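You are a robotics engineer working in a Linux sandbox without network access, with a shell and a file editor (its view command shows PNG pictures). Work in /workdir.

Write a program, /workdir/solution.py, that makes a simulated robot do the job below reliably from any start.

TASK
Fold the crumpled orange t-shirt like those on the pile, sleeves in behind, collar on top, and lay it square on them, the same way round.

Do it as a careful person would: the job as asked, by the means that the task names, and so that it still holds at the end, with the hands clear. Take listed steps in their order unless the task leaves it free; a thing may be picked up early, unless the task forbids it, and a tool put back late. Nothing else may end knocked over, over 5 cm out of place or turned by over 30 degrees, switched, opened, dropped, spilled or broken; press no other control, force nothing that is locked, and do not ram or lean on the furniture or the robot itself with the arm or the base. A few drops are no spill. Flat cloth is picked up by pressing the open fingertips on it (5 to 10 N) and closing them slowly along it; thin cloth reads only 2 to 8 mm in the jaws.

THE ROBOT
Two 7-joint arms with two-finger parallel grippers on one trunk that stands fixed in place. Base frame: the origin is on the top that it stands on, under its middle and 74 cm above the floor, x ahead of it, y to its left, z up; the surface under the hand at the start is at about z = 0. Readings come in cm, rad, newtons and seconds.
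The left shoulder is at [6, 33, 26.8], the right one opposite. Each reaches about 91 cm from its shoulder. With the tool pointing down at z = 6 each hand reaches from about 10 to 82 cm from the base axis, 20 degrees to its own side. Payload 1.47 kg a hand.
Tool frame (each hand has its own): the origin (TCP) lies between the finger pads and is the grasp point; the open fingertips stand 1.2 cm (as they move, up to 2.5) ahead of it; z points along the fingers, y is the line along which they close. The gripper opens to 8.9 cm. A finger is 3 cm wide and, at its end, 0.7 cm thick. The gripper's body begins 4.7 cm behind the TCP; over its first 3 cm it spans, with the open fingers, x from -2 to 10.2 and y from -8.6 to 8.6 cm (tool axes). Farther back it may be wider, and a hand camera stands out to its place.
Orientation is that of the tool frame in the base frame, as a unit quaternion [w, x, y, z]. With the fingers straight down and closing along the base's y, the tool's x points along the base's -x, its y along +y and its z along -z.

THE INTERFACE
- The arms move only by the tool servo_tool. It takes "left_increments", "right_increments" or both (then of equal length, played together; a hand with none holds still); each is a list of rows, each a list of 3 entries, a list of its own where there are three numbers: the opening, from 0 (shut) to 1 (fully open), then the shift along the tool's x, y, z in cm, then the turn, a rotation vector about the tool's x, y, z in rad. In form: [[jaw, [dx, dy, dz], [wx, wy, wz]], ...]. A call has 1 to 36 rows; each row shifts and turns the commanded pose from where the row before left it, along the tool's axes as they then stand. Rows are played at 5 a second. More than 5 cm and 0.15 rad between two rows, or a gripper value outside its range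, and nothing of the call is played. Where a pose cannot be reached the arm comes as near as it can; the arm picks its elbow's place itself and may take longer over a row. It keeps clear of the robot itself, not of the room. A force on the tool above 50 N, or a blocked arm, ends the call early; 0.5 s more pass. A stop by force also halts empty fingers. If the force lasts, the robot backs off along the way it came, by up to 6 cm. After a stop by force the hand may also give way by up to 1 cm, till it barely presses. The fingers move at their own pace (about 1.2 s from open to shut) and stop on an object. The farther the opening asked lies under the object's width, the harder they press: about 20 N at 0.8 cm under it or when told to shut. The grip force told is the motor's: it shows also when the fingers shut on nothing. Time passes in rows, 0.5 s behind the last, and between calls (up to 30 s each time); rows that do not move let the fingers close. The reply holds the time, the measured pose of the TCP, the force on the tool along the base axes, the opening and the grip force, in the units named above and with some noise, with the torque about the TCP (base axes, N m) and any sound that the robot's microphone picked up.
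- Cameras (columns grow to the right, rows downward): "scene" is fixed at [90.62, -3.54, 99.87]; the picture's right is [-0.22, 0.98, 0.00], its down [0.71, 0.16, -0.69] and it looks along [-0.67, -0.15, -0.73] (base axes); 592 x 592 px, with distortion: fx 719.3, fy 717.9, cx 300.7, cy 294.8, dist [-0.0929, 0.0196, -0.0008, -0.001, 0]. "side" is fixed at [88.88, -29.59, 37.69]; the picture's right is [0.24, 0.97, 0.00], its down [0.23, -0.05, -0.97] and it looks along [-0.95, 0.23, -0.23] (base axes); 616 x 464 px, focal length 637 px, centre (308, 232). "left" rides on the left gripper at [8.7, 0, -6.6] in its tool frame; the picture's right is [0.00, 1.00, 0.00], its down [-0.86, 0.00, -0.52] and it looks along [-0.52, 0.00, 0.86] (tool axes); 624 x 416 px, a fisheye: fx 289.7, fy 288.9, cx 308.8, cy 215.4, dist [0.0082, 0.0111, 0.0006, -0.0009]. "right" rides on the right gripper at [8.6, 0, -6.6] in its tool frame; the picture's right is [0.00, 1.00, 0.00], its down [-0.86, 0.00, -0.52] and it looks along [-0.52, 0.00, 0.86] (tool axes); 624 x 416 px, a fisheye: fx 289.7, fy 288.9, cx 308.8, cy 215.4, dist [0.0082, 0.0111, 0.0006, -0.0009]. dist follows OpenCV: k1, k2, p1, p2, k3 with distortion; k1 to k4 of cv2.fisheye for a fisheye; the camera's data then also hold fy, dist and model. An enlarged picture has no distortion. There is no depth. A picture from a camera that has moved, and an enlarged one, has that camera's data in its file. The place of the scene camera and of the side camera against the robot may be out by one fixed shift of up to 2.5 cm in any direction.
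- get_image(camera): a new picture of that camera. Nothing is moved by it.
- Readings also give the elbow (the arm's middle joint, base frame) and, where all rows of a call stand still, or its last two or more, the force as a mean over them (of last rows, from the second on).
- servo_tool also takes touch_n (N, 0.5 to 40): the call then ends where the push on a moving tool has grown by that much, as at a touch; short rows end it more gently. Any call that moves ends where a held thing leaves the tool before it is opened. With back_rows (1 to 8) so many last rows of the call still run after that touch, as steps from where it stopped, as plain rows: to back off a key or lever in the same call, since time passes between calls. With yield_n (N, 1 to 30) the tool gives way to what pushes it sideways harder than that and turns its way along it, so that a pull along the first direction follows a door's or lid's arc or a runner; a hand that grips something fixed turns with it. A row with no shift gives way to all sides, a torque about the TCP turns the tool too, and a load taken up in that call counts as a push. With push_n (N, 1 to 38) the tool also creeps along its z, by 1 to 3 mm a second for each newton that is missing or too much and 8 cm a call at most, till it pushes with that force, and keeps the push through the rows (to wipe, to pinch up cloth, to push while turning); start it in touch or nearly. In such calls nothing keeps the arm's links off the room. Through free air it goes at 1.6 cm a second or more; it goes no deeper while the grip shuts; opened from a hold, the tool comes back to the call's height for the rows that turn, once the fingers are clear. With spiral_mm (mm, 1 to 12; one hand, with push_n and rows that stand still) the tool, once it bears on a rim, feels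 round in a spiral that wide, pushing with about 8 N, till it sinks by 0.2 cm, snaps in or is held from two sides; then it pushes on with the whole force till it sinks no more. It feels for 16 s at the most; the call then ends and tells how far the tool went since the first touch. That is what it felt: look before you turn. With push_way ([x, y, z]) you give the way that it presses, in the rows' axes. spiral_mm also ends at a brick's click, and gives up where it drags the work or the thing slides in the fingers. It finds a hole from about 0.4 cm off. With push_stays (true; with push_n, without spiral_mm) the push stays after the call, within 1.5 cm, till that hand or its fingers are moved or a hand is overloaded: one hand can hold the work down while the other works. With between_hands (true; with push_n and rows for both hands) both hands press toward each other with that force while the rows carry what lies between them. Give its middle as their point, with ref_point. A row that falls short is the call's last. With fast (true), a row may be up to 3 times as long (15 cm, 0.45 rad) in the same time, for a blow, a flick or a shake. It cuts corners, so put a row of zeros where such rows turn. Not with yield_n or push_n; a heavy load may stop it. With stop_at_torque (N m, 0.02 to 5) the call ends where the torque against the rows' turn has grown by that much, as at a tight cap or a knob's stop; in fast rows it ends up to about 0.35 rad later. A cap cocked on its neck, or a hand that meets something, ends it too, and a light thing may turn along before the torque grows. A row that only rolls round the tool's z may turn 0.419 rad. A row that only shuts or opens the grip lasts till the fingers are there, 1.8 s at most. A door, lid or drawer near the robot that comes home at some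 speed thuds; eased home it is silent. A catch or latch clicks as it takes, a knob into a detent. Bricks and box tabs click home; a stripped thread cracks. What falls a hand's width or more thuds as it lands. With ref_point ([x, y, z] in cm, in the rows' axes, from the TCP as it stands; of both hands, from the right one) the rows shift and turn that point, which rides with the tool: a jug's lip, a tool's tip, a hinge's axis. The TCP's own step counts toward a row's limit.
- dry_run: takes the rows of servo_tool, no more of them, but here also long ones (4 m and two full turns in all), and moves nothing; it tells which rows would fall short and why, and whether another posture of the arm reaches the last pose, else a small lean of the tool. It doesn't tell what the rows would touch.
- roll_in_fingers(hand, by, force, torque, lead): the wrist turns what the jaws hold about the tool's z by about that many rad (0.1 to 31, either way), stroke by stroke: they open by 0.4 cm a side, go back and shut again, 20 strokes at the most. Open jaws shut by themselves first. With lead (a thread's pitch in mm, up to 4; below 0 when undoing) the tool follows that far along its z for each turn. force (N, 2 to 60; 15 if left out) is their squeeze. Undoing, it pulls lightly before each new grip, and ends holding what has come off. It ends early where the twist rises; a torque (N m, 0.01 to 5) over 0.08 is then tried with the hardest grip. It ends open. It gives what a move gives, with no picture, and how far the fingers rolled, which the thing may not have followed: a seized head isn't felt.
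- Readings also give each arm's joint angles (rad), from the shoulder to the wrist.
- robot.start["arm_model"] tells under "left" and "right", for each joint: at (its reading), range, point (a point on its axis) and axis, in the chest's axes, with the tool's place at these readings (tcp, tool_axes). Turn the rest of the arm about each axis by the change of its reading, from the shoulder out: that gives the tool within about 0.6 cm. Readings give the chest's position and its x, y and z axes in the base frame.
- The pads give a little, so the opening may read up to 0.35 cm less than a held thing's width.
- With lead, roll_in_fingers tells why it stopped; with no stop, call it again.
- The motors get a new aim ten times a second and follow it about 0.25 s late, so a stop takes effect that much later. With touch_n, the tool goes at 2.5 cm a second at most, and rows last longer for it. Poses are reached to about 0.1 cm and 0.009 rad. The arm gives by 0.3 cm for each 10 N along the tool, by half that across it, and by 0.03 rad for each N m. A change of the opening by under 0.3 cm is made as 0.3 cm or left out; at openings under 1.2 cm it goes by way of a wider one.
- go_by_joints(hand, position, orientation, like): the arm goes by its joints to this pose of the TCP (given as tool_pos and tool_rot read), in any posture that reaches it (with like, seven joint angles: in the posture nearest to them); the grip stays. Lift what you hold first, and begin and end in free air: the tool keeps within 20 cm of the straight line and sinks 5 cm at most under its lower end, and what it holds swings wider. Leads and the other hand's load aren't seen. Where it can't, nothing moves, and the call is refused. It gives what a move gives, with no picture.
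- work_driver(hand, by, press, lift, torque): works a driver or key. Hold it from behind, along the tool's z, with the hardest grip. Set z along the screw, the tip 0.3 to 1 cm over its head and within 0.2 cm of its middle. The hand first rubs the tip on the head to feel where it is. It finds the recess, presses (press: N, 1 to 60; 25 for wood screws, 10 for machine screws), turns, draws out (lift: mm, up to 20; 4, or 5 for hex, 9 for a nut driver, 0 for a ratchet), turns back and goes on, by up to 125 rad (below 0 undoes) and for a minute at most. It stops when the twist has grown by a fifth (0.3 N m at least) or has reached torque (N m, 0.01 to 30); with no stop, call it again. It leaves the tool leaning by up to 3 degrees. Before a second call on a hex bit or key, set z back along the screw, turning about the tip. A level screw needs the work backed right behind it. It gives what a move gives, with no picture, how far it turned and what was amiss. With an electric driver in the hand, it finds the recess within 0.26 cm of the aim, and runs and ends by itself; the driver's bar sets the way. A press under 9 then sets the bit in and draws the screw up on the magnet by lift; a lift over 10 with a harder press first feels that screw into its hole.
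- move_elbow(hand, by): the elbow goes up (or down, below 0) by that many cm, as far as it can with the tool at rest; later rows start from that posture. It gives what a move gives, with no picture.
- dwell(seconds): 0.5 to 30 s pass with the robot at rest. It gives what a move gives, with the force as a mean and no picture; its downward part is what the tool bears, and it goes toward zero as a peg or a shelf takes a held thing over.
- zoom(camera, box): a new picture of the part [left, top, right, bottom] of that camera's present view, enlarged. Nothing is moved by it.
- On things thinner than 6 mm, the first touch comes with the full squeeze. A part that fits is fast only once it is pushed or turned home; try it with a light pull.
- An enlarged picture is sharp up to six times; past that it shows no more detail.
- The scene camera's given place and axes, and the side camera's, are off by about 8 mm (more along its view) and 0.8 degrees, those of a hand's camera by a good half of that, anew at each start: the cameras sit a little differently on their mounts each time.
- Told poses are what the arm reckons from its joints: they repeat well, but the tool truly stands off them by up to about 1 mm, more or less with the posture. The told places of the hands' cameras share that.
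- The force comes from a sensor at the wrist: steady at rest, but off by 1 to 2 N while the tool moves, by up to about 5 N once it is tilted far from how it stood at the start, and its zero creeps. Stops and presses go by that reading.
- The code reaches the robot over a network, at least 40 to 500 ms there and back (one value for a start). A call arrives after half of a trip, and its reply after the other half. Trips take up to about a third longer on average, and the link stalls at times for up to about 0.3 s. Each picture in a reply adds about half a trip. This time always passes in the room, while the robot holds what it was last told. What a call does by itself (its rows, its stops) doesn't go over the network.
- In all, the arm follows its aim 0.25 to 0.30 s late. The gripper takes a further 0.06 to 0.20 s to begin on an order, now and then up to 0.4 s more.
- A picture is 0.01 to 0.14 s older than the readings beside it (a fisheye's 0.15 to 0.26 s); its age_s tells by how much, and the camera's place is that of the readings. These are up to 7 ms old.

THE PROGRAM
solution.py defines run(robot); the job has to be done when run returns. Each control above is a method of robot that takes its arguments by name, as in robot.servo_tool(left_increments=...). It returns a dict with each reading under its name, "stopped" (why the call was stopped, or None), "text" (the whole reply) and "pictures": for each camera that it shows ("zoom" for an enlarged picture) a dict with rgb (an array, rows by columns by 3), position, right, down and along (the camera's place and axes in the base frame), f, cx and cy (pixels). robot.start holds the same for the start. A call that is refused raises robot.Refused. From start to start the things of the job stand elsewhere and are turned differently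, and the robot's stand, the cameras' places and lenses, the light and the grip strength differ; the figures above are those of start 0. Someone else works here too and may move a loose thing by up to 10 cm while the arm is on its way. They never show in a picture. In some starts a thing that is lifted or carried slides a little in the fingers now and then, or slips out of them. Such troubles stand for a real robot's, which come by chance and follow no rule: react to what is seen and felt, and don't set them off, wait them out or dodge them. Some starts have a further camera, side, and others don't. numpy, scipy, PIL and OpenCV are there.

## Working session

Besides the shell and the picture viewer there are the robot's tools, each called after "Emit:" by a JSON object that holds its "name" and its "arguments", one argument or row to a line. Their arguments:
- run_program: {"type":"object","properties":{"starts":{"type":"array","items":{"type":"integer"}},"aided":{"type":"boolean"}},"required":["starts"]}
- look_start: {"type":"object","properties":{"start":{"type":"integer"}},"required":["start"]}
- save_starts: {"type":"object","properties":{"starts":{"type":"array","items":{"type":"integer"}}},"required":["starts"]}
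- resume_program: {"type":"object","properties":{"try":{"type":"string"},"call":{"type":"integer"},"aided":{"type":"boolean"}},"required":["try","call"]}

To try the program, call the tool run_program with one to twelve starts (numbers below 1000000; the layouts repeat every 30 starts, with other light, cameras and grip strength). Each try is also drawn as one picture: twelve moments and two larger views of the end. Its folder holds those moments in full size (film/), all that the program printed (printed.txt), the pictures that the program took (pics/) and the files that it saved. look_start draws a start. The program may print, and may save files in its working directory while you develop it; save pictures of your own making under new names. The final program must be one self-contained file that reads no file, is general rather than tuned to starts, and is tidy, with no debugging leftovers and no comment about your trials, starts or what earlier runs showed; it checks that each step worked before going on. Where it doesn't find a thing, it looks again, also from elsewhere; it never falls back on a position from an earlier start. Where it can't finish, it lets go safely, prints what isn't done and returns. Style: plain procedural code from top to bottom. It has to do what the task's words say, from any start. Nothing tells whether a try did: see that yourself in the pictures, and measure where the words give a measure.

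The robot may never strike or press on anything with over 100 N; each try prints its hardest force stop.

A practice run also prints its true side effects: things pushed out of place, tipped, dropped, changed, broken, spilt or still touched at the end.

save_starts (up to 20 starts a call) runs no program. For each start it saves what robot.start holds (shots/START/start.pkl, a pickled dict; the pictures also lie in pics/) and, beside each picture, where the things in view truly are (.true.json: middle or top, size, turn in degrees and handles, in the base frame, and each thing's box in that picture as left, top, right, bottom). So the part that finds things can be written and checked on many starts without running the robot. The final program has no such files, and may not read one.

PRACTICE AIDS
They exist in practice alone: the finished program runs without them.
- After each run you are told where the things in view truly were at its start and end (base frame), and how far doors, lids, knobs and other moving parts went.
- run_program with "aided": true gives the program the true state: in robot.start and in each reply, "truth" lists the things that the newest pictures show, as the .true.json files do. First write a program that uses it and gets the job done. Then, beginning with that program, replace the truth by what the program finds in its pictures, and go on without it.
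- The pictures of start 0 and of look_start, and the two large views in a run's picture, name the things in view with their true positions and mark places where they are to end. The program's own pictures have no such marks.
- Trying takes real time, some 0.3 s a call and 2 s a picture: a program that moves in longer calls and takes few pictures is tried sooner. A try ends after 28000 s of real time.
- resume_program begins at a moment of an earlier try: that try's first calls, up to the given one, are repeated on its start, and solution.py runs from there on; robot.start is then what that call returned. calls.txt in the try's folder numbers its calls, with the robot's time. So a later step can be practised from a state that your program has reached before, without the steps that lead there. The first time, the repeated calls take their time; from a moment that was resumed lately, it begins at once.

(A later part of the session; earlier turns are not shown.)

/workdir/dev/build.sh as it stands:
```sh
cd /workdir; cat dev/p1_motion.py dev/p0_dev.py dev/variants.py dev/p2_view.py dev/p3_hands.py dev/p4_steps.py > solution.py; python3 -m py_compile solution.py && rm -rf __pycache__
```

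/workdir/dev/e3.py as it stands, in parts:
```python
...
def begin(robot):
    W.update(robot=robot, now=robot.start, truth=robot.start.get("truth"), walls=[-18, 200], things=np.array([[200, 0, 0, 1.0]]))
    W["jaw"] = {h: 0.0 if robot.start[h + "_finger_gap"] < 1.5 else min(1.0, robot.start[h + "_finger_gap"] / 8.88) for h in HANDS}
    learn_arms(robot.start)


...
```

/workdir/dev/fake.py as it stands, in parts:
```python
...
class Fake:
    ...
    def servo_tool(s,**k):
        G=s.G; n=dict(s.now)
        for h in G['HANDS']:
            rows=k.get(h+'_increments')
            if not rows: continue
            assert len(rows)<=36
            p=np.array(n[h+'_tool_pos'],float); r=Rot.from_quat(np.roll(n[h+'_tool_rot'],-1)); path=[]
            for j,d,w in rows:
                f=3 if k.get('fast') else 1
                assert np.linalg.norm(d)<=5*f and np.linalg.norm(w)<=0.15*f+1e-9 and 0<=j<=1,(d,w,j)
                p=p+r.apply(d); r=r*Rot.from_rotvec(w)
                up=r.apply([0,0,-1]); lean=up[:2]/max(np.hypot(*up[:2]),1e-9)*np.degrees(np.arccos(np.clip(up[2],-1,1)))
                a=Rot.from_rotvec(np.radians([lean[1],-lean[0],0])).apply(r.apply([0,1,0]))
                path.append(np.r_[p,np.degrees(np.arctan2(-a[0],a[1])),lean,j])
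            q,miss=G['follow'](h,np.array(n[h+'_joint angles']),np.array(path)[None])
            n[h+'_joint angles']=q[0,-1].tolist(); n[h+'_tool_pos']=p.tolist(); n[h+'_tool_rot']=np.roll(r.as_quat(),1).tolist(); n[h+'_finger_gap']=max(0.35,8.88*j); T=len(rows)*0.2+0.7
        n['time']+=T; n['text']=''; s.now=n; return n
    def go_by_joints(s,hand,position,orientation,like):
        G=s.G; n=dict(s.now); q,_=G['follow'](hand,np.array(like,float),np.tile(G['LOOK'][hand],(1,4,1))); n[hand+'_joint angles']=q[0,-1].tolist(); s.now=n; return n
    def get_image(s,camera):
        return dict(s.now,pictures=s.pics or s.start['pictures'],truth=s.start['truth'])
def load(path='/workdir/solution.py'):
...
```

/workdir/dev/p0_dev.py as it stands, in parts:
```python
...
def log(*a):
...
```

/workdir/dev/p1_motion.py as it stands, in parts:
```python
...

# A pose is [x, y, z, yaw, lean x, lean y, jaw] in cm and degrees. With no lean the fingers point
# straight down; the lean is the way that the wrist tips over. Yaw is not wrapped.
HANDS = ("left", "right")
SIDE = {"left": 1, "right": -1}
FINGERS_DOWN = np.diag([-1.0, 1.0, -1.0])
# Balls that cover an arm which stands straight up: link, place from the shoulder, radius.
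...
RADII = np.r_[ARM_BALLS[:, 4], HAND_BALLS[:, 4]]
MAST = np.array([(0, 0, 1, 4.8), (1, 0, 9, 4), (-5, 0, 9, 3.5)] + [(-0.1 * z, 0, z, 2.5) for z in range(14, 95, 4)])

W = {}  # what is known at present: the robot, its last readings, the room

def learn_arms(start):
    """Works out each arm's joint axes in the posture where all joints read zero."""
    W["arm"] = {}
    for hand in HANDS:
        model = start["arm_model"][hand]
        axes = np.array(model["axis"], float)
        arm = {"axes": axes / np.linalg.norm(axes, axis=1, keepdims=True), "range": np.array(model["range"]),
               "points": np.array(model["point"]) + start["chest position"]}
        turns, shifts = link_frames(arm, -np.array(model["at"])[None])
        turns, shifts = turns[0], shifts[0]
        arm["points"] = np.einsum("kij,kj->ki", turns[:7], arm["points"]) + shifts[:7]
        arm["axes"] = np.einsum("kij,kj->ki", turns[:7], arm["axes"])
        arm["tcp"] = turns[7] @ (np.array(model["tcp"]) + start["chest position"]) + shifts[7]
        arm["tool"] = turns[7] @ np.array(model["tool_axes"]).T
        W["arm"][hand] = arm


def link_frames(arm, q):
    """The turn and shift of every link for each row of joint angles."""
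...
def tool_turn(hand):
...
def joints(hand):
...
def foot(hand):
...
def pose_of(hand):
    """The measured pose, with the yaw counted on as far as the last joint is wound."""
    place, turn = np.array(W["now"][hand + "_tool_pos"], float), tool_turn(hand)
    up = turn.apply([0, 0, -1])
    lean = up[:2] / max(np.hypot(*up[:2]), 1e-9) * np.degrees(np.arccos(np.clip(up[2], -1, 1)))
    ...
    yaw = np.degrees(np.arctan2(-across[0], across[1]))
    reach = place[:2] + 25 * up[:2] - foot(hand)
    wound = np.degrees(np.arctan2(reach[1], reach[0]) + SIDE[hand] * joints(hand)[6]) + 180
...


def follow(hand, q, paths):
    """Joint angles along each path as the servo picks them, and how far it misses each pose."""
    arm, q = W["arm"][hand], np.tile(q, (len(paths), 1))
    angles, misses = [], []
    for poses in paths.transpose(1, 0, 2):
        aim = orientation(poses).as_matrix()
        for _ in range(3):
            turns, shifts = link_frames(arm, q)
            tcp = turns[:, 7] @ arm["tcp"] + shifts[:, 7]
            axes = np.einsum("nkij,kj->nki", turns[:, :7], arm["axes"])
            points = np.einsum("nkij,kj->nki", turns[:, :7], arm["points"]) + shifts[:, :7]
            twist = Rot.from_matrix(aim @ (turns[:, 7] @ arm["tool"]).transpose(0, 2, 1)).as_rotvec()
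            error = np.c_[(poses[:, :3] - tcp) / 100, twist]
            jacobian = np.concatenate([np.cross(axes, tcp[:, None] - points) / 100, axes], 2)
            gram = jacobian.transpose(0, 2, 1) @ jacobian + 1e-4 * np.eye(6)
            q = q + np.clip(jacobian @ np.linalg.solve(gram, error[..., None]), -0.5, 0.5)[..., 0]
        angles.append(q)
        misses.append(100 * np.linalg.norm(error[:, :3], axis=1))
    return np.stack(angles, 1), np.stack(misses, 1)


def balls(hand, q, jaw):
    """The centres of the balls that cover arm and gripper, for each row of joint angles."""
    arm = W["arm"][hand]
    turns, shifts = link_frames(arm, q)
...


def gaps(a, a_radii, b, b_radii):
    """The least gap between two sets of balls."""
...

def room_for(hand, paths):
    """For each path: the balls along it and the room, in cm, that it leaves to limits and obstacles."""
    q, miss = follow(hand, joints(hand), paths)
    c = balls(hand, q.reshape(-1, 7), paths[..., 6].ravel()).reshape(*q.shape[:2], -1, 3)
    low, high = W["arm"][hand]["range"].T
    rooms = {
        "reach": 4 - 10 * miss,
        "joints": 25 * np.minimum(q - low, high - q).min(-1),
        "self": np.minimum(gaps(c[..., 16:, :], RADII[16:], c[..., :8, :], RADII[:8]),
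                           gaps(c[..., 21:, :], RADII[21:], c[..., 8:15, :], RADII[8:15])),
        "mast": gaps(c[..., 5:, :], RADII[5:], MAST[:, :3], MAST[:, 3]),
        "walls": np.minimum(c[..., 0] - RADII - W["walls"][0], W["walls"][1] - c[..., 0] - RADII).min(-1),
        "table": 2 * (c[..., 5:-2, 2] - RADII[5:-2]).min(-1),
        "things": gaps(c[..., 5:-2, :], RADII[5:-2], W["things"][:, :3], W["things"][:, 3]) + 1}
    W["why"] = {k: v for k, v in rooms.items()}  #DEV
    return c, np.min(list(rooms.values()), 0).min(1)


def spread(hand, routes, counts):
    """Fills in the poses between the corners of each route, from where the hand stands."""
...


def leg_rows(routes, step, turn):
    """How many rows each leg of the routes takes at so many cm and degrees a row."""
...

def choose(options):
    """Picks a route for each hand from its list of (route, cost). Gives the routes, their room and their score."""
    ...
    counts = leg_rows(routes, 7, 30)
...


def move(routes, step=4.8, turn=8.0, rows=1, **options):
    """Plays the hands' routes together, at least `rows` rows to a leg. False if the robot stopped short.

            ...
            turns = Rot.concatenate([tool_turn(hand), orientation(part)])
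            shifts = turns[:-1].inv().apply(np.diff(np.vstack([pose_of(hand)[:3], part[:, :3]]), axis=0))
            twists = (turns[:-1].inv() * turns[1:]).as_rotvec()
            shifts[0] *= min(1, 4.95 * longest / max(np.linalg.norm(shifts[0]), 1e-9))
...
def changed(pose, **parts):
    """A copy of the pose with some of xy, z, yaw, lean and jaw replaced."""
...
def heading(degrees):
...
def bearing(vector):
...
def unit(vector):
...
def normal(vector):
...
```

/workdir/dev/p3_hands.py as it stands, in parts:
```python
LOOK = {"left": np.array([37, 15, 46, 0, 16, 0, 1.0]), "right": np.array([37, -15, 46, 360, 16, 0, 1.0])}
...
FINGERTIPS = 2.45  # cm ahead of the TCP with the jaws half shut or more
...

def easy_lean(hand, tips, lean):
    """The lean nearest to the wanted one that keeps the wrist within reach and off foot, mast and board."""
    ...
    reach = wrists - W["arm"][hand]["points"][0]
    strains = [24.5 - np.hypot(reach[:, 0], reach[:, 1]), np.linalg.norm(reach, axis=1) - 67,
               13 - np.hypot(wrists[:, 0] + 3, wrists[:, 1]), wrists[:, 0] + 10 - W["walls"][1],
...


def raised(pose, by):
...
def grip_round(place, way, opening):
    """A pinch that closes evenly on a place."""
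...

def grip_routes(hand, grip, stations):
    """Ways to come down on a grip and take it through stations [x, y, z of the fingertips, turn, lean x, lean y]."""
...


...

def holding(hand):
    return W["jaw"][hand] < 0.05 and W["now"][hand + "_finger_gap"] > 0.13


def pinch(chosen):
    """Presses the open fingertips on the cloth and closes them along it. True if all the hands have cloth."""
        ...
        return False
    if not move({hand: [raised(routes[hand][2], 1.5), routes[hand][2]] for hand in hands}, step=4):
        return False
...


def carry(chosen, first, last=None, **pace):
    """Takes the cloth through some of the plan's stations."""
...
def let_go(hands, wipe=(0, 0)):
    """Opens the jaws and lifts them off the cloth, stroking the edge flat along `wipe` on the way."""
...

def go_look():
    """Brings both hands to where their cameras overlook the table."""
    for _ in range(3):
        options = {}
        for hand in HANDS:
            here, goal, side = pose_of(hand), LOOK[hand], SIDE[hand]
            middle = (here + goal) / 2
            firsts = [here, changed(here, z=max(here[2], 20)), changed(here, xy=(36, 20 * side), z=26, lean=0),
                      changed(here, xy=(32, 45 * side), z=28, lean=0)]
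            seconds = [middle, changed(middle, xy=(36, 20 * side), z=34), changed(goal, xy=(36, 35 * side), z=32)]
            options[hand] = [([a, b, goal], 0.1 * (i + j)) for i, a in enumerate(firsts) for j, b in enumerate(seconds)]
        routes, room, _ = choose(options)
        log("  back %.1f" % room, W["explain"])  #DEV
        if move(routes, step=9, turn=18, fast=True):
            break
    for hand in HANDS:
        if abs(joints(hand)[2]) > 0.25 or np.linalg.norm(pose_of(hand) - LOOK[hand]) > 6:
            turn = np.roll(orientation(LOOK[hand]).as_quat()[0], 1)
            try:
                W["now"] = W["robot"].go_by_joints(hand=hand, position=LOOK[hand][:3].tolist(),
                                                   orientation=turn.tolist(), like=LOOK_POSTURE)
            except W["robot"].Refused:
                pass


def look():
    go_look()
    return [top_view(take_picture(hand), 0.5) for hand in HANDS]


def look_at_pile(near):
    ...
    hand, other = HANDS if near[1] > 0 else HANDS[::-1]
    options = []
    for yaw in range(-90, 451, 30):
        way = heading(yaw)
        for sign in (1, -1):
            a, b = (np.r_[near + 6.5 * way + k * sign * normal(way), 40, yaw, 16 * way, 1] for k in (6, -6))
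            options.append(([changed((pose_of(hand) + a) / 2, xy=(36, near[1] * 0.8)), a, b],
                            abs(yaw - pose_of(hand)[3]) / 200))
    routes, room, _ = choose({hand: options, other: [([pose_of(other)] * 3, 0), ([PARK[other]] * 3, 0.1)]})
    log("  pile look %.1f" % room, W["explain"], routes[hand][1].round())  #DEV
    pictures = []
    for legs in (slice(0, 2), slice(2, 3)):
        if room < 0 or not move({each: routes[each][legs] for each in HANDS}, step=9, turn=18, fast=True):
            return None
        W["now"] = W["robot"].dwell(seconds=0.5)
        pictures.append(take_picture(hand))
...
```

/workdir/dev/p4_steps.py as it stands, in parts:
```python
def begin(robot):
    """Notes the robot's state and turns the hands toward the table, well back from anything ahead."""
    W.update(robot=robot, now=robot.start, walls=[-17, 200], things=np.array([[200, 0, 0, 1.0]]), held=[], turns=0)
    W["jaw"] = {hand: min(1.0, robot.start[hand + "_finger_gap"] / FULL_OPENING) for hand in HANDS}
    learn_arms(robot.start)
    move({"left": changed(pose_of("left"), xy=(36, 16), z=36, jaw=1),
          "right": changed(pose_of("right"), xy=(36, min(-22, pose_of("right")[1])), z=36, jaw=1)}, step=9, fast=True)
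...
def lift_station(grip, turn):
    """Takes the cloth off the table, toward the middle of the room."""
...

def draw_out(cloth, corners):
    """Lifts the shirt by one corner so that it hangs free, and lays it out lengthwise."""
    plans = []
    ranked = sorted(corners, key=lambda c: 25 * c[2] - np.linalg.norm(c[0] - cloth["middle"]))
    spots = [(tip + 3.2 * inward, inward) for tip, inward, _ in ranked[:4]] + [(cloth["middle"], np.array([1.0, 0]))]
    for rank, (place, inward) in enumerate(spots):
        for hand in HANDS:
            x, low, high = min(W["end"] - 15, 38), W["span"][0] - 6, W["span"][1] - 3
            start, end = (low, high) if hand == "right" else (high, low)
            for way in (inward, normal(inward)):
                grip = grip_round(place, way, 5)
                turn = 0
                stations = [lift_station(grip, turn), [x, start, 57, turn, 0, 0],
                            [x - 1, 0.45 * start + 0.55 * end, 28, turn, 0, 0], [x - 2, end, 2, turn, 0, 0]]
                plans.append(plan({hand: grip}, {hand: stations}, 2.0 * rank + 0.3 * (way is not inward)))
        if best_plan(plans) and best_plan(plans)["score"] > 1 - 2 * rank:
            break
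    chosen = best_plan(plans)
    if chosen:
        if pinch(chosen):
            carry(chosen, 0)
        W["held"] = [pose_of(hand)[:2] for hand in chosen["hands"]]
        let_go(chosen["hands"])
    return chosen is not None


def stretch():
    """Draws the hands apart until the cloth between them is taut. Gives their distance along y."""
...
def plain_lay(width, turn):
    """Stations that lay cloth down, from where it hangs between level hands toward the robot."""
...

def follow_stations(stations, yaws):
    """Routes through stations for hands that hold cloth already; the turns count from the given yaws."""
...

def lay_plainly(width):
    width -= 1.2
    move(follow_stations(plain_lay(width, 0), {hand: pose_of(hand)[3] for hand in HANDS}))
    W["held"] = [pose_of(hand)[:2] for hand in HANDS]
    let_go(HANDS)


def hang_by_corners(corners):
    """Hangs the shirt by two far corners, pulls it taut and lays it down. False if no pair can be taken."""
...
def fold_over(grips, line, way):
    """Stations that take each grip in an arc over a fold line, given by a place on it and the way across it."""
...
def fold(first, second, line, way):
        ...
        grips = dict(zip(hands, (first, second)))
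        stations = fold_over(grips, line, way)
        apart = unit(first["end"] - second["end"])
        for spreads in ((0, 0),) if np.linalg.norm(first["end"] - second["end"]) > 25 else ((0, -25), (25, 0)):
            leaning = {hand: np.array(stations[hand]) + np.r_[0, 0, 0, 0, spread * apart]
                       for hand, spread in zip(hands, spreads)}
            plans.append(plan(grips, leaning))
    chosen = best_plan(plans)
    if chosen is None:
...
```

```bash
mkdir -p /tmp/f; cd /tmp/f; python3 - <<'E'
s=open('/workdir/dev/fake.py').read()
s=s.replace("    def get_image","    def dwell(s,seconds): return s.now\n    def get_image")
s=s.replace("n[h+'_joint angles']=q[0,-1].tolist(); n[h+'_tool_pos']=p.tolist()","s.worst=max(getattr(s,'worst',0),miss.max()); n[h+'_joint angles']=q[0,-1].tolist(); n[h+'_tool_pos']=p.tolist()")
s=s.replace("n[hand+'_joint angles']=q[0,-1].tolist(); s.now=n","n[hand+'_joint angles']=q[0,-1].tolist(); n[hand+'_tool_pos']=position; n[hand+'_tool_rot']=orientation; s.now=n")
s=s.replace("        G=s.G; n=dict(s.now)\n        for h in","        G=s.G; n=dict(s.now)\n        if 'touch_n' in k:\n            k={a:(b[:2] if a.endswith('ments') else b) for a,b in k.items()}\n        for h in")
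s=s.replace("n['text']=''","n['text']=''; n['stopped']='touch' if 'touch_n' in k else None")
open('/workdir/dev/fake.py','w').write(s)
E
cat > /workdir/dev/synth.py <<'E'
import sys,os,time,numpy as np,cv2
sys.path.insert(0,'/workdir/dev'); import fake
os.makedirs('/tmp/f',exist_ok=True); os.chdir('/tmp/f')
LAY={'A32':(0,50.8,False,(30.7,32.1)),'A42':(13,50.8,False,(30.7,42.1)),'B53':(5,53.7,True,(4.3,-52.1)),'B58':(4,58.3,True,(9.3,-52.1)),'B63':(6,63.6,True,(14.3,-57.1)),'B63b':(19,63.6,True,(14.3,-52.1))}
def setup(name,quiet=False):
    G=fake.load(); W=G['W']; sid,end,board,pile=LAY[name]
    G['log']=(lambda *a: print('     ',*a) if (str(a[0]).startswith(('  plan','  back','  pile')) and not quiet) else None); G['keep']=lambda *a:None; G['truth_now']=lambda:''
    r=fake.Fake(G,sid); G['begin'](r); W['end']=end; W['board']=board; W['walls']=[-200,end] if board else [-17,200]
    G['note_pile']({'middle':np.array(pile),'along':np.array([1.,0])*(1 if board else -1),'width':21.5,'length':24.4,'top':4.1})
    G['go_look'](); return G,W,r
def cloth(G,poly):
    v=np.ones(G['MAP_SHAPE']+(3,),np.float32)
    cv2.fillPoly(v,[np.round((np.array(poly)-G['MAP_FROM'])/G['CELL'])[:,::-1].astype(np.int32)],(1,.48,.25))
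    return G['find_cloth']([(v,np.ones(G['MAP_SHAPE'],bool))]*2)
def shirt(G,origin,across,along,near=-10.7):
    H=[tuple(p) for p in G['SIDE_OUTLINE'][1:]]
    pts=H+[(0,43.3),(-5.9,45.2)]+([(near,43),(near,0)] if near else [(-u,v) for u,v in H[::-1][1:]])
    return np.array(origin)+np.array(pts)@np.array([across,along],float)
if __name__=='__main__':
  for name in sys.argv[2:] or LAY:
    for sg in (1,-1):
        G,W,r=setup(name); print(name,'sign',sg)
        xc=min(G['hanging_line']()-1,W['end']-1.5,54)-25.5; y0=G['shift_into_span'](-17.6*sg,27.6*sg)-17.6*sg
        c=cloth(G,shirt(G,(xc,y0),(1,0),(0,sg))); s=G['match_sides'](c)[0]; what=sys.argv[1]
        def t(label,f):
            t0=time.time(); a=W['now']['time']; r.worst=0; ok=f(); G['go_look'](); print('  ',label,ok,'cpu %.1f sim %.1f miss %.1f'%(time.time()-t0,W['now']['time']-a,r.worst))
        if 's' in what: t('side',lambda:G['hang_by_side'](c,s))
        if 'f' in what: t('far',lambda:G['fold_second_side'](c,s,G['near_fold'](c,s)))
        rect=lambda a,b:[(xc-10.5,y0+sg*a),(xc+10.5,y0+sg*a),(xc+10.5,y0+sg*b),(xc-10.5,y0+sg*b)]
        c=cloth(G,rect(0,45.2))
        if 'h' in what: t('half',lambda:G['fold_in_half'](c,G['box_of'](c['mask'],np.array([0,sg]))))
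        c=cloth(G,rect(21,45.2))
        if 'p' in what: t('pile',lambda:G['put_on_pile'](c,G['box_of'](c['mask'],np.array([0,sg]))))
        if 'l' in what and sg==1: t('look',lambda:G['look_at_pile'](W['pile']['middle']))
E
python3 /workdir/dev/synth.py sfhpl A32 B53 2>&1 | cut -c1-190
```

```text
/workdir/solution.py:489: RuntimeWarning: invalid value encountered in scalar divide
  rise = (marks[0]["middle"] - marks[1]["middle"]) @ (rays[1] - rays[0]) / np.sum((rays[1] - rays[0]) ** 2)
numpy/_core/fromnumeric.py:3860: RuntimeWarning: Mean of empty slice.
  return _methods._mean(a, axis=axis, dtype=dtype,
numpy/_core/_methods.py:144: RuntimeWarning: invalid value encountered in divide
  ret = ret.dtype.type(ret / rcount)
numpy/_core/_methods.py:136: RuntimeWarning: invalid value encountered in divide
  ret = um.true_divide(
        back 4.0 apart 11.8 l: r:
A32 sign 1
        plan ['left', 'right'] room 1.7 score 0.4 apart 8.9 l: r:walls 1.7@8
        back 3.9 apart 9.6 l: r:
   side True cpu 0.4 sim 20.1 miss 0.0
        plan ['left', 'right'] room 2.0 score 1.9 apart 9.0 l:reach 2.0@7 r:
        plan ['right', 'left'] room -6.4 score -21.8 apart -6.4 l:reach 0.8@4 r:
        back 0.3 apart 9.5 l: r:walls 0.3@0
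   far True cpu 0.4 sim 14.5 miss 0.2
        plan ['left', 'right'] room -0.4 score -3.7 apart -0.4 l: r:
        plan ['left', 'right'] room -0.4 score -3.7 apart -0.4 l:mast -0.2@5 r:
        plan ['right', 'left'] room -0.3 score -5.9 apart -0.3 l: r:joints 1.9@2,self 2.3@1,walls 0.1@1
        plan ['right', 'left'] room -8.1 score -27.8 apart -4.4 l: r:reach 2.3@4,joints 2.2@2,mast -5.2@7,walls -8.1@4
        back 4.0 apart 11.8 l: r:
   half False cpu 0.5 sim 1.3 miss 0.0
        plan ['left'] room -0.9 score -6.1 apart 3.9 l:reach 1.1@10,walls -0.9@5 r:
        plan ['left'] room -1.5 score -6.6 apart 6.6 l:reach -0.5@10,mast 0.6@8,walls -1.5@6 r:
        plan ['right'] room 2.5 score 2.4 apart 2.5 l: r:
        plan ['right'] room -5.9 score -19.9 apart 3.3 l: r:reach 0.7@5,joints -5.9@10
        back 3.0 apart 3.0 l: r:
   pile True cpu 0.6 sim 19.4 miss 0.0
        pile look 4.0 apart 13.2 l: r: [39. 30. 40. 30. 14.  8.  1.]
        back 4.0 apart 11.8 l: r:
   look None cpu 0.2 sim 4.1 miss 0.0
        back 4.0 apart 11.8 l: r:
A32 sign -1
        plan ['right', 'left'] room 1.5 score 1.1 apart 9.0 l: r:walls 1.5@8
        back 3.9 apart 9.9 l: r:
   side True cpu 0.4 sim 19.5 miss 0.0
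        plan ['left', 'right'] room -6.7 score -23.5 apart -6.7 l:reach -1.2@4 r:
        plan ['right', 'left'] room 1.8 score 1.7 apart 7.5 l: r:reach 1.8@7
        back -0.5 apart 7.5 l: r:walls -0.5@0
   far True cpu 0.4 sim 14.3 miss 0.2
        plan ['left', 'right'] room -0.1 score -2.9 apart -0.1 l: r:reach 2.3@5,mast 1.6@5,walls 1.8@6
        plan ['left', 'right'] room -2.9 score -11.2 apart -2.9 l:reach 2.3@4 r:reach -1.3@5,self 1.2@7,mast -2.4@2,walls 0.0@1
        plan ['right', 'left'] room -6.0 score -21.4 apart -6.0 l:reach 1.3@5,joints -0.3@2,self 2.3@2,mast -5.2@6,walls -3.7@1 r:
        plan ['right', 'left'] room -2.7 score -11.9 apart -2.7 l:joints 2.5@2,walls -0.5@1 r:
        back 4.0 apart 11.8 l: r:
   half False cpu 0.5 sim 1.3 miss 0.0
        plan ['left'] room 0.4 score -0.9 apart 7.9 l:walls 0.4@8 r:
        plan ['left'] room -7.6 score -25.2 apart -4.2 l:reach -6.2@2,joints -7.6@10,self -0.8@10,table 2.3@10,things -0.8@10 r:
        plan ['right'] room -1.9 score -9.2 apart 3.3 l: r:walls -1.9@5
        plan ['right'] room -0.6 score -4.3 apart 3.3 l: r:joints -0.6@7,walls -0.1@5
        back 4.0 apart 11.8 l: r:
   pile True cpu 0.6 sim 22.8 miss 0.0
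        back -0.3 apart 11.8 l: r:joints -0.3@0
B53 sign 1
        plan ['left', 'right'] room 0.5 score -0.4 apart 8.4 l:walls 0.5@5 r:walls 1.6@6
        back 3.9 apart 9.9 l: r:
   side True cpu 0.4 sim 19.5 miss 0.0
        plan ['left', 'right'] room 1.4 score 1.4 apart 7.0 l:walls 1.4@1 r:
        plan ['right', 'left'] room -6.3 score -21.5 apart -6.3 l: r:walls 1.4@1
        back 3.8 apart 7.0 l: r:
   far True cpu 0.3 sim 13.5 miss 0.1
        plan ['left', 'right'] room -0.5 score -3.6 apart -0.5 l:mast 2.3@5 r:
        plan ['left', 'right'] room -2.1 score -8.2 apart -2.1 l:reach 0.9@5,mast -2.1@4 r:
        plan ['right', 'left'] room -1.6 score -7.3 apart -1.6 l: r:reach 2.2@6,joints -0.4@2,self 1.7@2
        plan ['right', 'left'] room -5.6 score -19.3 apart -5.6 l:reach 0.2@5 r:reach 0.1@5,joints -0.4@2,self 1.7@2,mast -5.1@6
        back 4.0 apart 11.8 l: r:
   half False cpu 0.5 sim 1.3 miss 0.0
        plan ['left'] room -9.3 score -29.9 apart -9.3 l:mast -2.4@10 r:
        plan ['left'] room -9.3 score -29.9 apart -9.3 l:reach 1.4@4,mast -2.6@10 r:
        plan ['right'] room -2.1 score -8.5 apart 4.5 l: r:reach 1.0@6,joints -2.1@10,self 2.3@9
        plan ['right'] room 3.6 score 2.9 apart 4.5 l: r:
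        back 0.8 apart 11.8 l: r:self 1.1@1,mast 0.8@0
   pile True cpu 0.6 sim 26.9 miss 0.4
        pile look 4.0 apart 15.2 l: r: [ 10. -59.  40. 270.  -0. -16.   1.]
        back 3.9 apart 11.8 l: r:
   look None cpu 0.2 sim 5.7 miss 0.0
        back -0.3 apart 11.8 l: r:joints -0.3@0
B53 sign -1
        plan ['right', 'left'] room 0.5 score -0.4 apart 8.4 l:walls 1.6@6 r:walls 0.5@5
        back 3.9 apart 9.9 l: r:
   side True cpu 0.4 sim 19.5 miss 0.0
        plan ['left', 'right'] room -7.0 score -23.5 apart -7.0 l:walls 1.4@2 r:
        plan ['right', 'left'] room 1.4 score 1.4 apart 7.0 l: r:walls 1.4@1
        back 3.8 apart 7.0 l: r:
   far True cpu 0.4 sim 13.5 miss 0.1
        plan ['left', 'right'] room -3.3 score -12.3 apart -3.3 l: r:reach 0.9@5
        plan ['left', 'right'] room -4.7 score -16.2 apart -4.7 l: r:
        plan ['right', 'left'] room -6.4 score -22.5 apart -6.4 l:joints 1.6@2,mast -5.4@5 r:
        plan ['right', 'left'] room -2.7 score -11.7 apart -2.7 l:reach 2.2@6,joints -0.4@2,self 2.1@2 r:
        back 4.0 apart 11.8 l: r:
   half False cpu 0.5 sim 1.3 miss 0.0
        plan ['left'] room -9.3 score -29.9 apart -9.3 l:mast -2.6@10 r:
        plan ['left'] room -9.3 score -30.4 apart -9.3 l:joints -9.3@10,mast -4.4@10 r:
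        plan ['right'] room 2.9 score 2.5 apart 10.1 l: r:
        plan ['right'] room -62.8 score -191.0 apart 12.7 l: r:reach 0.9@4,joints -62.8@10,table -14.0@10,things -6.3@9
        back -0.6 apart 11.8 l: r:self -0.6@1,mast 1.4@1
   pile True cpu 0.6 sim 22.6 miss 0.0
```

```bash
cd /workdir; python3 - <<'E'
s=open('dev/p1_motion.py').read()
s=s.replace('''# A pose is [x, y, z, yaw, lean x, lean y, jaw] in cm and degrees. With no lean the fingers point
# straight down; the lean is the way that the wrist tips over. Yaw is not wrapped.''','''# A pose is [x, y, z, yaw, lean x, lean y, jaw] in cm and degrees; x, y and z are those of the shut
# fingertips. With no lean the fingers point straight down; the lean is the way that the wrist tips
# over. Yaw is not wrapped.''')
s=s.replace('''FINGERS_DOWN =''','''FINGERTIPS = np.array([0, 0, 2.45])  # in the tool frame, with the jaws half shut or more
FULL_OPENING = 8.9
FINGERS_DOWN =''')
s=s.replace('''        arm["tool"] = turns[7] @ np.array(model["tool_axes"]).T
''','''        arm["tool"] = turns[7] @ np.array(model["tool_axes"]).T
        arm["tips"] = arm["tcp"] + arm["tool"] @ FINGERTIPS
''')
s=s.replace('''    place, turn = np.array(W["now"][hand + "_tool_pos"], float), tool_turn(hand)
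    up =''','''    turn = tool_turn(hand)
    place = W["now"][hand + "_tool_pos"] + turn.apply(FINGERTIPS)
    up =''').replace("place[:2] + 25 * up[:2]","place[:2] + 27 * up[:2]")
a=s.index("def follow("); b=s.index("def balls(")
s=s[:a]+'''def follow(hand, q, paths):
    """Joint angles along each path as the servo picks them, and how far it misses each pose."""
    arm, q = W["arm"][hand], np.tile(q, (len(paths), 1))
    aims = orientation(paths.reshape(-1, 7)).as_matrix().reshape(*paths.shape[:2], 3, 3)
    turns, shifts = link_frames(arm, q)
    tips = turns[:, 7] @ arm["tips"] + shifts[:, 7]
    angles, misses = [], []
    for k in range(paths.shape[1]):
        for _ in range(2):
            axes = np.einsum("nkij,kj->nki", turns[:, :7], arm["axes"])
            points = np.einsum("nkij,kj->nki", turns[:, :7], arm["points"]) + shifts[:, :7]
            twist = Rot.from_matrix(aims[:, k] @ (turns[:, 7] @ arm["tool"]).transpose(0, 2, 1)).as_rotvec()
            error = np.c_[(paths[:, k, :3] - tips) / 100, twist]
            jacobian = np.concatenate([np.cross(axes, tips[:, None] - points) / 100, axes], 2)
            gram = jacobian.transpose(0, 2, 1) @ jacobian + 1e-4 * np.eye(6)
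            q = q + np.clip(jacobian @ np.linalg.solve(gram, error[..., None]), -0.5, 0.5)[..., 0]
            turns, shifts = link_frames(arm, q)
            tips = turns[:, 7] @ arm["tips"] + shifts[:, 7]
        angles.append(q)
        misses.append(np.linalg.norm(paths[:, k, :3] - tips, axis=1))
    return np.stack(angles, 1), np.stack(misses, 1)


'''+s[b:]
a=s.index("def room_for("); b=s.index("def spread(")
s=s[:a]+'''def room_for(hand, paths):
    """The balls at each pose of each path, and the room in cm that is left there to each limit and obstacle."""
    q, miss = follow(hand, joints(hand), paths)
    c = balls(hand, q.reshape(-1, 7), paths[..., 6].ravel()).reshape(*q.shape[:2], -1, 3)
    low, high = W["arm"][hand]["range"].T
    return c, np.stack([
        5 - 5 * miss,
        75 - np.linalg.norm(c[..., 19, :] - W["arm"][hand]["points"][0], axis=-1),
        25 * np.minimum(q - low, high - q).min(-1),
        np.minimum(gaps(c[..., 16:, :], RADII[16:], c[..., :8, :], RADII[:8]),
                   gaps(c[..., 21:, :], RADII[21:], c[..., 8:15, :], RADII[8:15])),
        gaps(c[..., 5:, :], RADII[5:], MAST[:, :3], MAST[:, 3]),
        np.minimum(c[..., 0] - RADII - W["walls"][0], W["walls"][1] - c[..., 0] - RADII + 1).min(-1),
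        2 * (c[..., 5:-2, 2] - RADII[5:-2]).min(-1),
        gaps(c[..., 5:-2, :], RADII[5:-2], W["things"][:, :3], W["things"][:, 3]) + 2], -1)


'''+s[b:]
a=s.index("def choose("); b=s.index("def move(")
s=s[:a]+'''def leeway(*spans):
    """Ways in which a route may be bent: one for each entry, of each corner, that has a span."""
    spans = np.array(spans, float)
    return np.array([np.where(np.arange(spans.size) == k, spans.ravel(), 0).reshape(spans.shape)
                     for k in np.flatnonzero(spans)]).reshape(-1, *spans.shape)


def lack(rooms):
    return np.maximum(ROOM - rooms, 0).reshape(len(rooms), -1)


def bend(routes, ways, counts):
    """Bends both hands' routes, as little as it takes, till they leave room. Gives routes, room and their cost."""
    split = len(ways["left"])
    amounts, best = np.zeros(split + len(ways["right"])), None
    for attempt in range(9):
        bent, c, rooms = {}, {}, {}
        for hand, own in zip(HANDS, (amounts[:split], amounts[split:])):
            nudges = own + 0.05 * np.eye(len(own) + 1, len(own), -1)
            bent[hand] = routes[hand] + np.tensordot(nudges, ways[hand], 1)
            c[hand], rooms[hand] = room_for(hand, spread(hand, bent[hand], counts))
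        lefts = np.r_[0:split + 1, np.zeros(len(amounts) - split, int)]
        rights = np.r_[np.zeros(split + 1, int), 1:len(amounts) - split + 1]
        apart = gaps(c["left"][lefts], RADII, c["right"][rights], RADII)[..., None] - 0.5
        both = np.concatenate([rooms["left"][lefts], rooms["right"][rights], apart], -1)
        room = both[0].min()
        cost = 2 * max(ROOM - room, 0) + 0.1 * amounts @ amounts
        if best is None or cost < best[2]:
            best = {hand: bent[hand][0] for hand in HANDS}, room, cost
            W["explain"] = "it%d bend %.1f " % (attempt, amounts @ amounts) + " ".join("%s%s %.1f@%d" % ("LR="[k // 8], "reach stretch joints self mast walls table things".split()[k % 8] if k < 16 else "", both[0, :, k].min(), np.searchsorted(np.cumsum(counts), both[0, :, k].argmin() + 1)) for k in range(17) if both[0, :, k].min() < 2.2)  #DEV
        if room > ROOM - 0.7 or not len(amounts) or room < -25 + 4 * min(attempt, 5):
            break
        lacks = lack(both)
        slopes = (lacks[1:] - lacks[0]) / 0.05
        step = np.linalg.solve(slopes @ slopes.T + 0.6 * np.eye(len(amounts)), slopes @ lacks[0] + 0.2 * amounts)
        amounts = amounts - step / max(1, np.abs(step).max() / 0.8)
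    return best


def choose(options):
    """Picks and bends a route for each hand, out of its list of (route, ways to bend it, cost)."""
    routes = {hand: np.array([option[0] for option in options[hand]], float) for hand in HANDS}
    counts = leg_rows(routes, 7, 30)
    c, costs = {}, {}
    for hand in HANDS:
        c[hand], rooms = room_for(hand, spread(hand, routes[hand], counts))
        costs[hand] = lack(rooms).max(1) + [option[2] for option in options[hand]]
    crowding = np.array([lack(gaps(each, RADII, c["right"], RADII)).max(1) for each in c["left"]])
    totals, best = np.add.outer(costs["left"], costs["right"]) + 0.7 * crowding, None
    for k in np.argsort(totals, axis=None)[:3]:
        picks = {hand: options[hand][i] for hand, i in zip(HANDS, np.unravel_index(k, totals.shape))}
        picked = {hand: np.array(picks[hand][0], float) for hand in HANDS}
        bent, room, cost = bend(picked, {hand: picks[hand][1] for hand in HANDS},
                                leg_rows({hand: picked[hand][None] for hand in HANDS}, 7, 30))
        cost += sum(picks[hand][2] for hand in HANDS)
        if best is None or cost < best["cost"]:
            best = {"routes": bent, "room": room, "cost": cost}
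            best["explain"] = W["explain"]  #DEV
        if best["room"] > ROOM - 1.2:
            break
    return best


'''+s[b:]
s=s.replace("W = {}  #","ROOM = 3.0  # cm that a route should leave to all obstacles\n\nW = {}  #").replace('for z in range(14, 95, 4)])\n\nROOM','for z in range(14, 95, 4)])\nROOM')
s=s.replace('''            shifts = turns[:-1].inv().apply(np.diff(np.vstack([pose_of(hand)[:3], part[:, :3]]), axis=0))
''','''            places = np.vstack([pose_of(hand)[:3], part[:, :3]]) - turns.apply(FINGERTIPS)
            shifts = turns[:-1].inv().apply(np.diff(places, axis=0))
''').replace("step=4.8, turn=8.0","step=4.6, turn=8.0")
open('dev/p1_motion.py','w').write(s)

s=open('dev/p3_hands.py').read()
a=s.index("LOOK = "); b=s.index("def easy_lean")
s=s[:a]+'''LOOK = {"left": np.array([36, 15, 43.5, 0, 16, 0, 1.0]), "right": np.array([36, -15, 43.5, 360, 16, 0, 1.0])}
PARK = {"left": np.array([36, 42, 34, 20, 0, 0, 1.0]), "right": np.array([36, -42, 34, 340, 0, 0, 1.0])}
LOOK_POSTURE = [0.45, -0.1, 0, 1.45, 0.1, 2.0, -2.66]
LEAN_CHANGES = np.mgrid[-50:51:5, -50:51:5].reshape(2, -1).T
# How far the entries of a route's corner may be changed to make room.
FIXED, LEANING, FREE = (0,) * 7, (0, 0, 0, 0, 15, 15, 0), (8, 8, 4, 50, 25, 25, 0)


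def upward(leans):
    """The direction from the fingertips to the wrist."""
    angles = np.radians(np.linalg.norm(leans, axis=-1, keepdims=True))
    return np.concatenate([np.radians(leans) * np.sinc(angles / np.pi), np.cos(angles)], -1)


'''+s[b:]
s=s.replace("[24.5 - np.hypot","[25 - np.hypot")
a=s.index("def grip_routes"); b=s.index("def holding(")
s=s[:a]+'''def station_poses(hand, stations, yaw):
    """Poses with shut jaws for stations [x, y, z, turn from the yaw, wanted lean x, lean y]."""
    return [np.r_[s[:3], yaw + s[3], easy_lean(hand, s[:3], s[4:]), 0] for s in np.array(stations, float)]


def grip_routes(hand, grip, stations):
    """Ways to come down on a grip, shut the jaws and take the cloth through the stations."""
    carried, options = np.array(station_poses(hand, stations, 0)), []
    for yaw in (bearing(grip["way"]) - 90) % 180 + np.array([-180, 0, 180, 360]):
        if abs(yaw - bearing(grip["start"] - foot(hand)) - 180) > 200:
            continue
        tilt = np.zeros((1, 4 + len(carried), 7))
        tilt[0, 1:4, 4:6] = 10 * heading(yaw)
        ways = np.concatenate([leeway(FREE, LEANING, FIXED, FIXED, *[LEANING] * len(carried)), tilt])
        lean = easy_lean(hand, np.r_[grip["start"], 0], (0, 0)) @ heading(yaw) * heading(yaw)
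        down = np.r_[grip["start"], grip["height"] + 0.8, yaw, lean, grip["opening"] / FULL_OPENING]
        over, shut = raised(down, 9), changed(down, xy=grip["end"], jaw=0)
        between = (pose_of(hand) + over) / 2
        for cost, via in ((0, between), (0.1, changed(between, xy=(36, 22 * SIDE[hand]), z=32, yaw=yaw, lean=0))):
            options.append((np.vstack([via, over, down, shut, carried + [0, 0, 0, yaw, 0, 0, 0]]), ways,
                            cost + lean @ lean / 600))
    return options


def aside_routes(hand, count):
    """Ways for a hand that has nothing to do: staying where it is, or going out of the way."""
    return [([pose] * count, leeway(*[FIXED] * count), cost) for pose, cost in ((pose_of(hand), 0), (PARK[hand], 0.1))]


def plan(grips, stations, cost=0.0):
    """The best routes for the hands that have a grip; a hand with none keeps out of the way."""
    count = 4 + len(next(iter(stations.values())))
    chosen = choose({hand: grip_routes(hand, grips[hand], stations[hand]) if hand in grips
                     else aside_routes(hand, count) for hand in HANDS})
    log("  plan %s room %.1f cost %.1f" % (list(grips), chosen["room"], chosen["cost"] + cost), chosen["explain"], "tilts", [int(np.hypot(*chosen["routes"][h][2, 4:6])) for h in grips])  #DEV
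    return dict(chosen, hands=list(grips), cost=chosen["cost"] + cost)


def best_plan(plans):
    """The cheapest of the plans that leave room, or None; one that is good enough ends the search."""
    best = None
    for each in plans:
        if each["room"] > 0.3 and (best is None or each["cost"] < best["cost"]):
            best = each
        if best and best["cost"] < 2:
            break
    return best


'''+s[b:]
s=s.replace('''    if not move({hand: [raised(routes[hand][2], 1.5), routes[hand][2]] for hand in hands}, step=4):''','''    corner = {hand: 1.5 * np.sin(np.radians(np.hypot(*routes[hand][2, 4:6]))) for hand in hands}
    if not move({hand: [raised(routes[hand][2], corner[hand] + by) for by in (1.5, 0)] for hand in hands}, step=4):''')
a=s.index("def go_look"); b=s.index("def look()")
s=s[:a]+'''def go_look():
    """Brings both hands to where their cameras overlook the table."""
    for _ in range(3):
        options = {}
        for hand in HANDS:
            here, goal, side = pose_of(hand), LOOK[hand], SIDE[hand]
            middle = (here + goal) / 2
            firsts = [changed((3 * here + goal) / 4, z=max(here[2], 18)), changed(here, xy=(36, 20 * side), z=24, lean=0),
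                      changed(here, xy=(30, 52 * side), z=26, lean=0)]
            seconds = [middle, changed(middle, xy=(36, 20 * side), z=32), changed(goal, xy=(36, 35 * side), z=30)]
            options[hand] = [([a, b, goal], leeway(FREE, FREE, FIXED), 0.1 * (i + j))
                             for i, a in enumerate(firsts) for j, b in enumerate(seconds)]
        chosen = choose(options)
        log("  back %.1f" % chosen["room"], chosen["explain"])  #DEV
        if move(chosen["routes"], step=9, turn=18, fast=True):
            break
    for hand in HANDS:
        if abs(joints(hand)[2]) > 0.25 or np.linalg.norm(pose_of(hand) - LOOK[hand]) > 6:
            turn = orientation(LOOK[hand])[0]
            try:
                W["now"] = W["robot"].go_by_joints(
                    hand=hand, position=(LOOK[hand][:3] - turn.apply(FINGERTIPS)).tolist(),
                    orientation=np.roll(turn.as_quat(), 1).tolist(), like=LOOK_POSTURE)
            except W["robot"].Refused:
                pass


'''+s[b:]
a=s.index("    options = []\n    for yaw in range(-90"); b=s.index("        W[\"now\"] = W[\"robot\"].dwell")
s=s[:a]+'''    options = []
    for yaw in range(-60, 421, 30):
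        way = heading(yaw)
        a, b = (np.r_[near + 6 * way + k * normal(way), 37, yaw, 16 * way, 1] for k in (6, -6))
        via = changed((pose_of(hand) + a) / 2, xy=(36, 0.8 * near[1]))
        options.append(([via, a, b], leeway(FREE, FIXED, FIXED), abs(yaw - pose_of(hand)[3]) / 200))
    chosen = choose({hand: options, other: aside_routes(other, 3)})
    log("  pile look %.1f" % chosen["room"], chosen["explain"], chosen["routes"][hand][1].round())  #DEV
    pictures = []
    for legs in (slice(0, 2), slice(2, 3)):
        routes = {each: chosen["routes"][each][legs] for each in HANDS}
        if chosen["room"] < 0 or not move(routes, step=9, turn=18, fast=True):
            return None
'''+s[b:]
open('dev/p3_hands.py','w').write(s)

s=open('dev/p4_steps.py').read()
s=s.replace("[-17, 200]","[-18, 200]").replace("z=36, jaw=1","z=33, jaw=1")
a=s.index("def draw_out"); b=s.index("def stretch(")
s=s[:a]+'''def draw_out(cloth, corners):
    """Lifts the shirt by one corner so that it hangs free, and lays it out lengthwise."""
    ranked = sorted(corners, key=lambda c: 25 * c[2] - np.linalg.norm(c[0] - cloth["middle"]))
    spots = [(tip + 3.2 * inward, inward) for tip, inward, _ in ranked[:4]] + [(cloth["middle"], np.array([1.0, 0]))]
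    x, low, high = min(W["end"] - 15, 38), W["span"][0] - 6, W["span"][1] - 3
    for place, inward in spots:
        tries = []
        for hand in sorted(HANDS, key=lambda each: abs(np.linalg.norm(place - foot(each)) - 36)):
            start, end = (low, high) if hand == "right" else (high, low + 6)
            for way in (inward, normal(inward), unit(inward + normal(inward)), unit(inward - normal(inward))):
                grip = grip_round(place, way, 5)
                tries.append(({hand: grip}, {hand: [lift_station(grip, 0), [x, start, 56, 0, 0, 0],
                                                    [x - 1, 0.45 * start + 0.55 * end, 28, 0, 0, 0],
                                                    [x - 2, end, 2, 0, 0, 0]]}))
        chosen = best_plan(plan(*each) for each in tries)
        if chosen:
            if pinch(chosen):
                carry(chosen, 0)
            W["held"] = [pose_of(hand)[:2] for hand in chosen["hands"]]
            let_go(chosen["hands"])
            return True
    return False


'''+s[b:]
a=s.index("def follow_stations"); b=s.index("    W[\"held\"] = [pose_of(hand)[:2] for hand in HANDS]")
s=s[:a]+'''def lay_plainly(width):
    """Lays down what hangs between the hands, and lets go of it."""
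    options = {hand: [(station_poses(hand, stations, pose_of(hand)[3]), leeway(*[LEANING] * len(stations)), 0)]
               for hand, stations in plain_lay(width - 1.2, 0).items()}
    chosen = choose(options)
    log("  plan lay %.1f" % chosen["room"], chosen["explain"])  #DEV
    move(chosen["routes"])
'''+s[b:]
s=s.replace('''        stations = fold_over(grips, line, way)
        apart = unit(first["end"] - second["end"])
        for spreads in ((0, 0),) if np.linalg.norm(first["end"] - second["end"]) > 25 else ((0, -25), (25, 0)):
            leaning = {hand: np.array(stations[hand]) + np.r_[0, 0, 0, 0, spread * apart]
                       for hand, spread in zip(hands, spreads)}
            plans.append(plan(grips, leaning))
''','''        plans.append(plan(grips, fold_over(grips, line, way)))
''')
open('dev/p4_steps.py','w').write(s)
s=open('dev/fake.py').read()
s=s.replace("path.append(np.r_[p,","path.append(np.r_[p+r.apply([0,0,2.45]),")
open('dev/fake.py','w').write(s)
s=open('dev/synth.py').read().replace("[-17,200]","[-18,200]"); open('dev/synth.py','w').write(s)
E
sh dev/build.sh; python3 /workdir/dev/synth.py sfhp A32 B53 2>&1 | cut -c1-170 | grep -v 'back [234]'
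```

```text
        back 5.0 it0 bend 0.0 
A32 sign 1
        plan ['left', 'right'] room 2.6 cost 1.7 it0 bend 0.0  tilts [0, 0]
        back 5.0 it0 bend 0.0 
   side True cpu 0.4 sim 19.9 miss 0.0
        plan ['left', 'right'] room 3.3 cost 0.0 it0 bend 0.0  tilts [0, 0]
        plan ['right', 'left'] room -3.0 cost 14.0 it4 bend 19.0 Lreach -2.1@4 = -3.0@6 tilts [3, 12]
   far True cpu 1.0 sim 13.5 miss 0.2
        plan ['left', 'right'] room 2.2 cost 2.2 it8 bend 4.7 = 2.2@2 tilts [1, 4]
        plan ['right', 'left'] room -3.4 cost 13.4 it1 bend 2.3 Rjoints -1.0@2 Rself 1.9@1 Rwalls -2.5@1 = -3.4@7 tilts [16, 1]
   half True cpu 1.3 sim 18.9 miss 0.5
        plan ['left'] room 2.7 cost 0.7 it1 bend 0.9  tilts [0]
        plan ['left'] room -6.8 cost 19.9 it0 bend 0.0 Lreach -6.8@10 Lmast 1.4@8 Lwalls -0.3@6 tilts [0]
        plan ['right'] room 3.3 cost 0.1 it0 bend 0.0  tilts [0]
        plan ['right'] room 1.1 cost 4.3 it2 bend 3.0 Rjoints 1.1@9 tilts [2]
        back 5.0 it0 bend 0.0 
   pile True cpu 1.6 sim 20.4 miss 0.0
        back 5.0 it0 bend 0.0 
A32 sign -1
        plan ['right', 'left'] room 2.8 cost 0.4 it1 bend 0.0  tilts [0, 0]
        back 5.0 it0 bend 0.0 
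   side True cpu 0.4 sim 19.9 miss 0.0
        plan ['left', 'right'] room -6.7 cost 20.0 it2 bend 6.3 = -6.7@1 tilts [2, 3]
        plan ['right', 'left'] room 3.1 cost 0.0 it0 bend 0.0  tilts [0, 0]
   far True cpu 1.0 sim 17.7 miss 0.0
        plan ['left', 'right'] room 2.2 cost 3.4 it6 bend 18.1 Ljoints 2.2@0 tilts [18, 3]
        plan ['right', 'left'] room 2.3 cost 2.2 it4 bend 6.3  tilts [12, 13]
   half True cpu 1.9 sim 18.7 miss 0.3
        plan ['left'] room 3.0 cost 0.1 it1 bend 0.1  tilts [0]
        plan ['left'] room -2.3 cost 13.1 it6 bend 21.9 Ljoints -0.9@10 Lself -2.3@10 tilts [11]
        plan ['right'] room 2.8 cost 0.8 it2 bend 1.5  tilts [0]
        plan ['right'] room 3.0 cost 0.2 it1 bend 0.3  tilts [0]
        back 5.0 it0 bend 0.0 
   pile True cpu 1.7 sim 22.4 miss 0.0
B53 sign 1
        plan ['left', 'right'] room 2.4 cost 1.3 it1 bend 0.5  tilts [0, 0]
        back 5.0 it0 bend 0.0 
   side True cpu 0.5 sim 23.7 miss 0.0
        plan ['left', 'right'] room 2.4 cost 1.2 it0 bend 0.0  tilts [0, 0]
        plan ['right', 'left'] room -2.3 cost 12.3 it6 bend 18.0 Lreach -1.4@7 Rreach -2.3@7 = -0.7@6 tilts [3, 12]
   far True cpu 1.0 sim 13.5 miss 0.0
        plan ['left', 'right'] room 2.5 cost 2.4 it5 bend 14.7  tilts [11, 9]
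        plan ['right', 'left'] room 2.5 cost 2.0 it3 bend 10.2  tilts [13, 21]
   half True cpu 0.7 sim 18.3 miss 0.7
        plan ['left'] room -5.6 cost 17.8 it2 bend 4.9 Lmast -1.9@10 = -5.6@9 tilts [0]
        plan ['left'] room -7.3 cost 20.8 it2 bend 3.0 Lreach -7.0@9 Lmast -1.9@10 = -7.3@8 tilts [1]
        plan ['right'] room 2.3 cost 1.7 it5 bend 0.2  tilts [0]
        plan ['right'] room 3.7 cost 0.1 it0 bend 0.0  tilts [0]
   pile True cpu 2.8 sim 23.6 miss 0.4
B53 sign -1
        plan ['right', 'left'] room 2.4 cost 1.3 it1 bend 0.5  tilts [0, 0]
        back 5.0 it0 bend 0.0 
   side True cpu 0.5 sim 23.7 miss 0.0
        plan ['left', 'right'] room -5.7 cost 19.0 it4 bend 14.3 = -5.7@1 tilts [1, 4]
        plan ['right', 'left'] room 2.4 cost 1.2 it0 bend 0.0  tilts [0, 0]
   far True cpu 1.0 sim 13.5 miss 0.0
        plan ['left', 'right'] room 2.3 cost 3.2 it5 bend 18.7  tilts [21, 9]
        plan ['right', 'left'] room 2.5 cost 1.6 it2 bend 4.2  tilts [12, 14]
   half True cpu 1.1 sim 17.5 miss 0.1
        plan ['left'] room -6.0 cost 19.4 it4 bend 12.3 Lreach -1.7@8 Ljoints -0.4@7 Lmast -5.1@9 Ltable -5.0@10 Lthings 1.5@10 = -6.0@9 tilts [4]
        plan ['left'] room -7.1 cost 20.8 it3 bend 5.8 Lreach -0.0@10 Ljoints -7.1@10 Lmast -2.9@10 = -7.0@9 tilts [5]
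        plan ['right'] room 2.5 cost 1.0 it0 bend 0.0  tilts [0]
        plan ['right'] room -63.2 cost 132.3 it0 bend 0.0 Rjoints -63.2@10 Rtable -13.9@10 Rthings -5.9@9 tilts [0]
   pile True cpu 2.7 sim 22.8 miss 0.2
```

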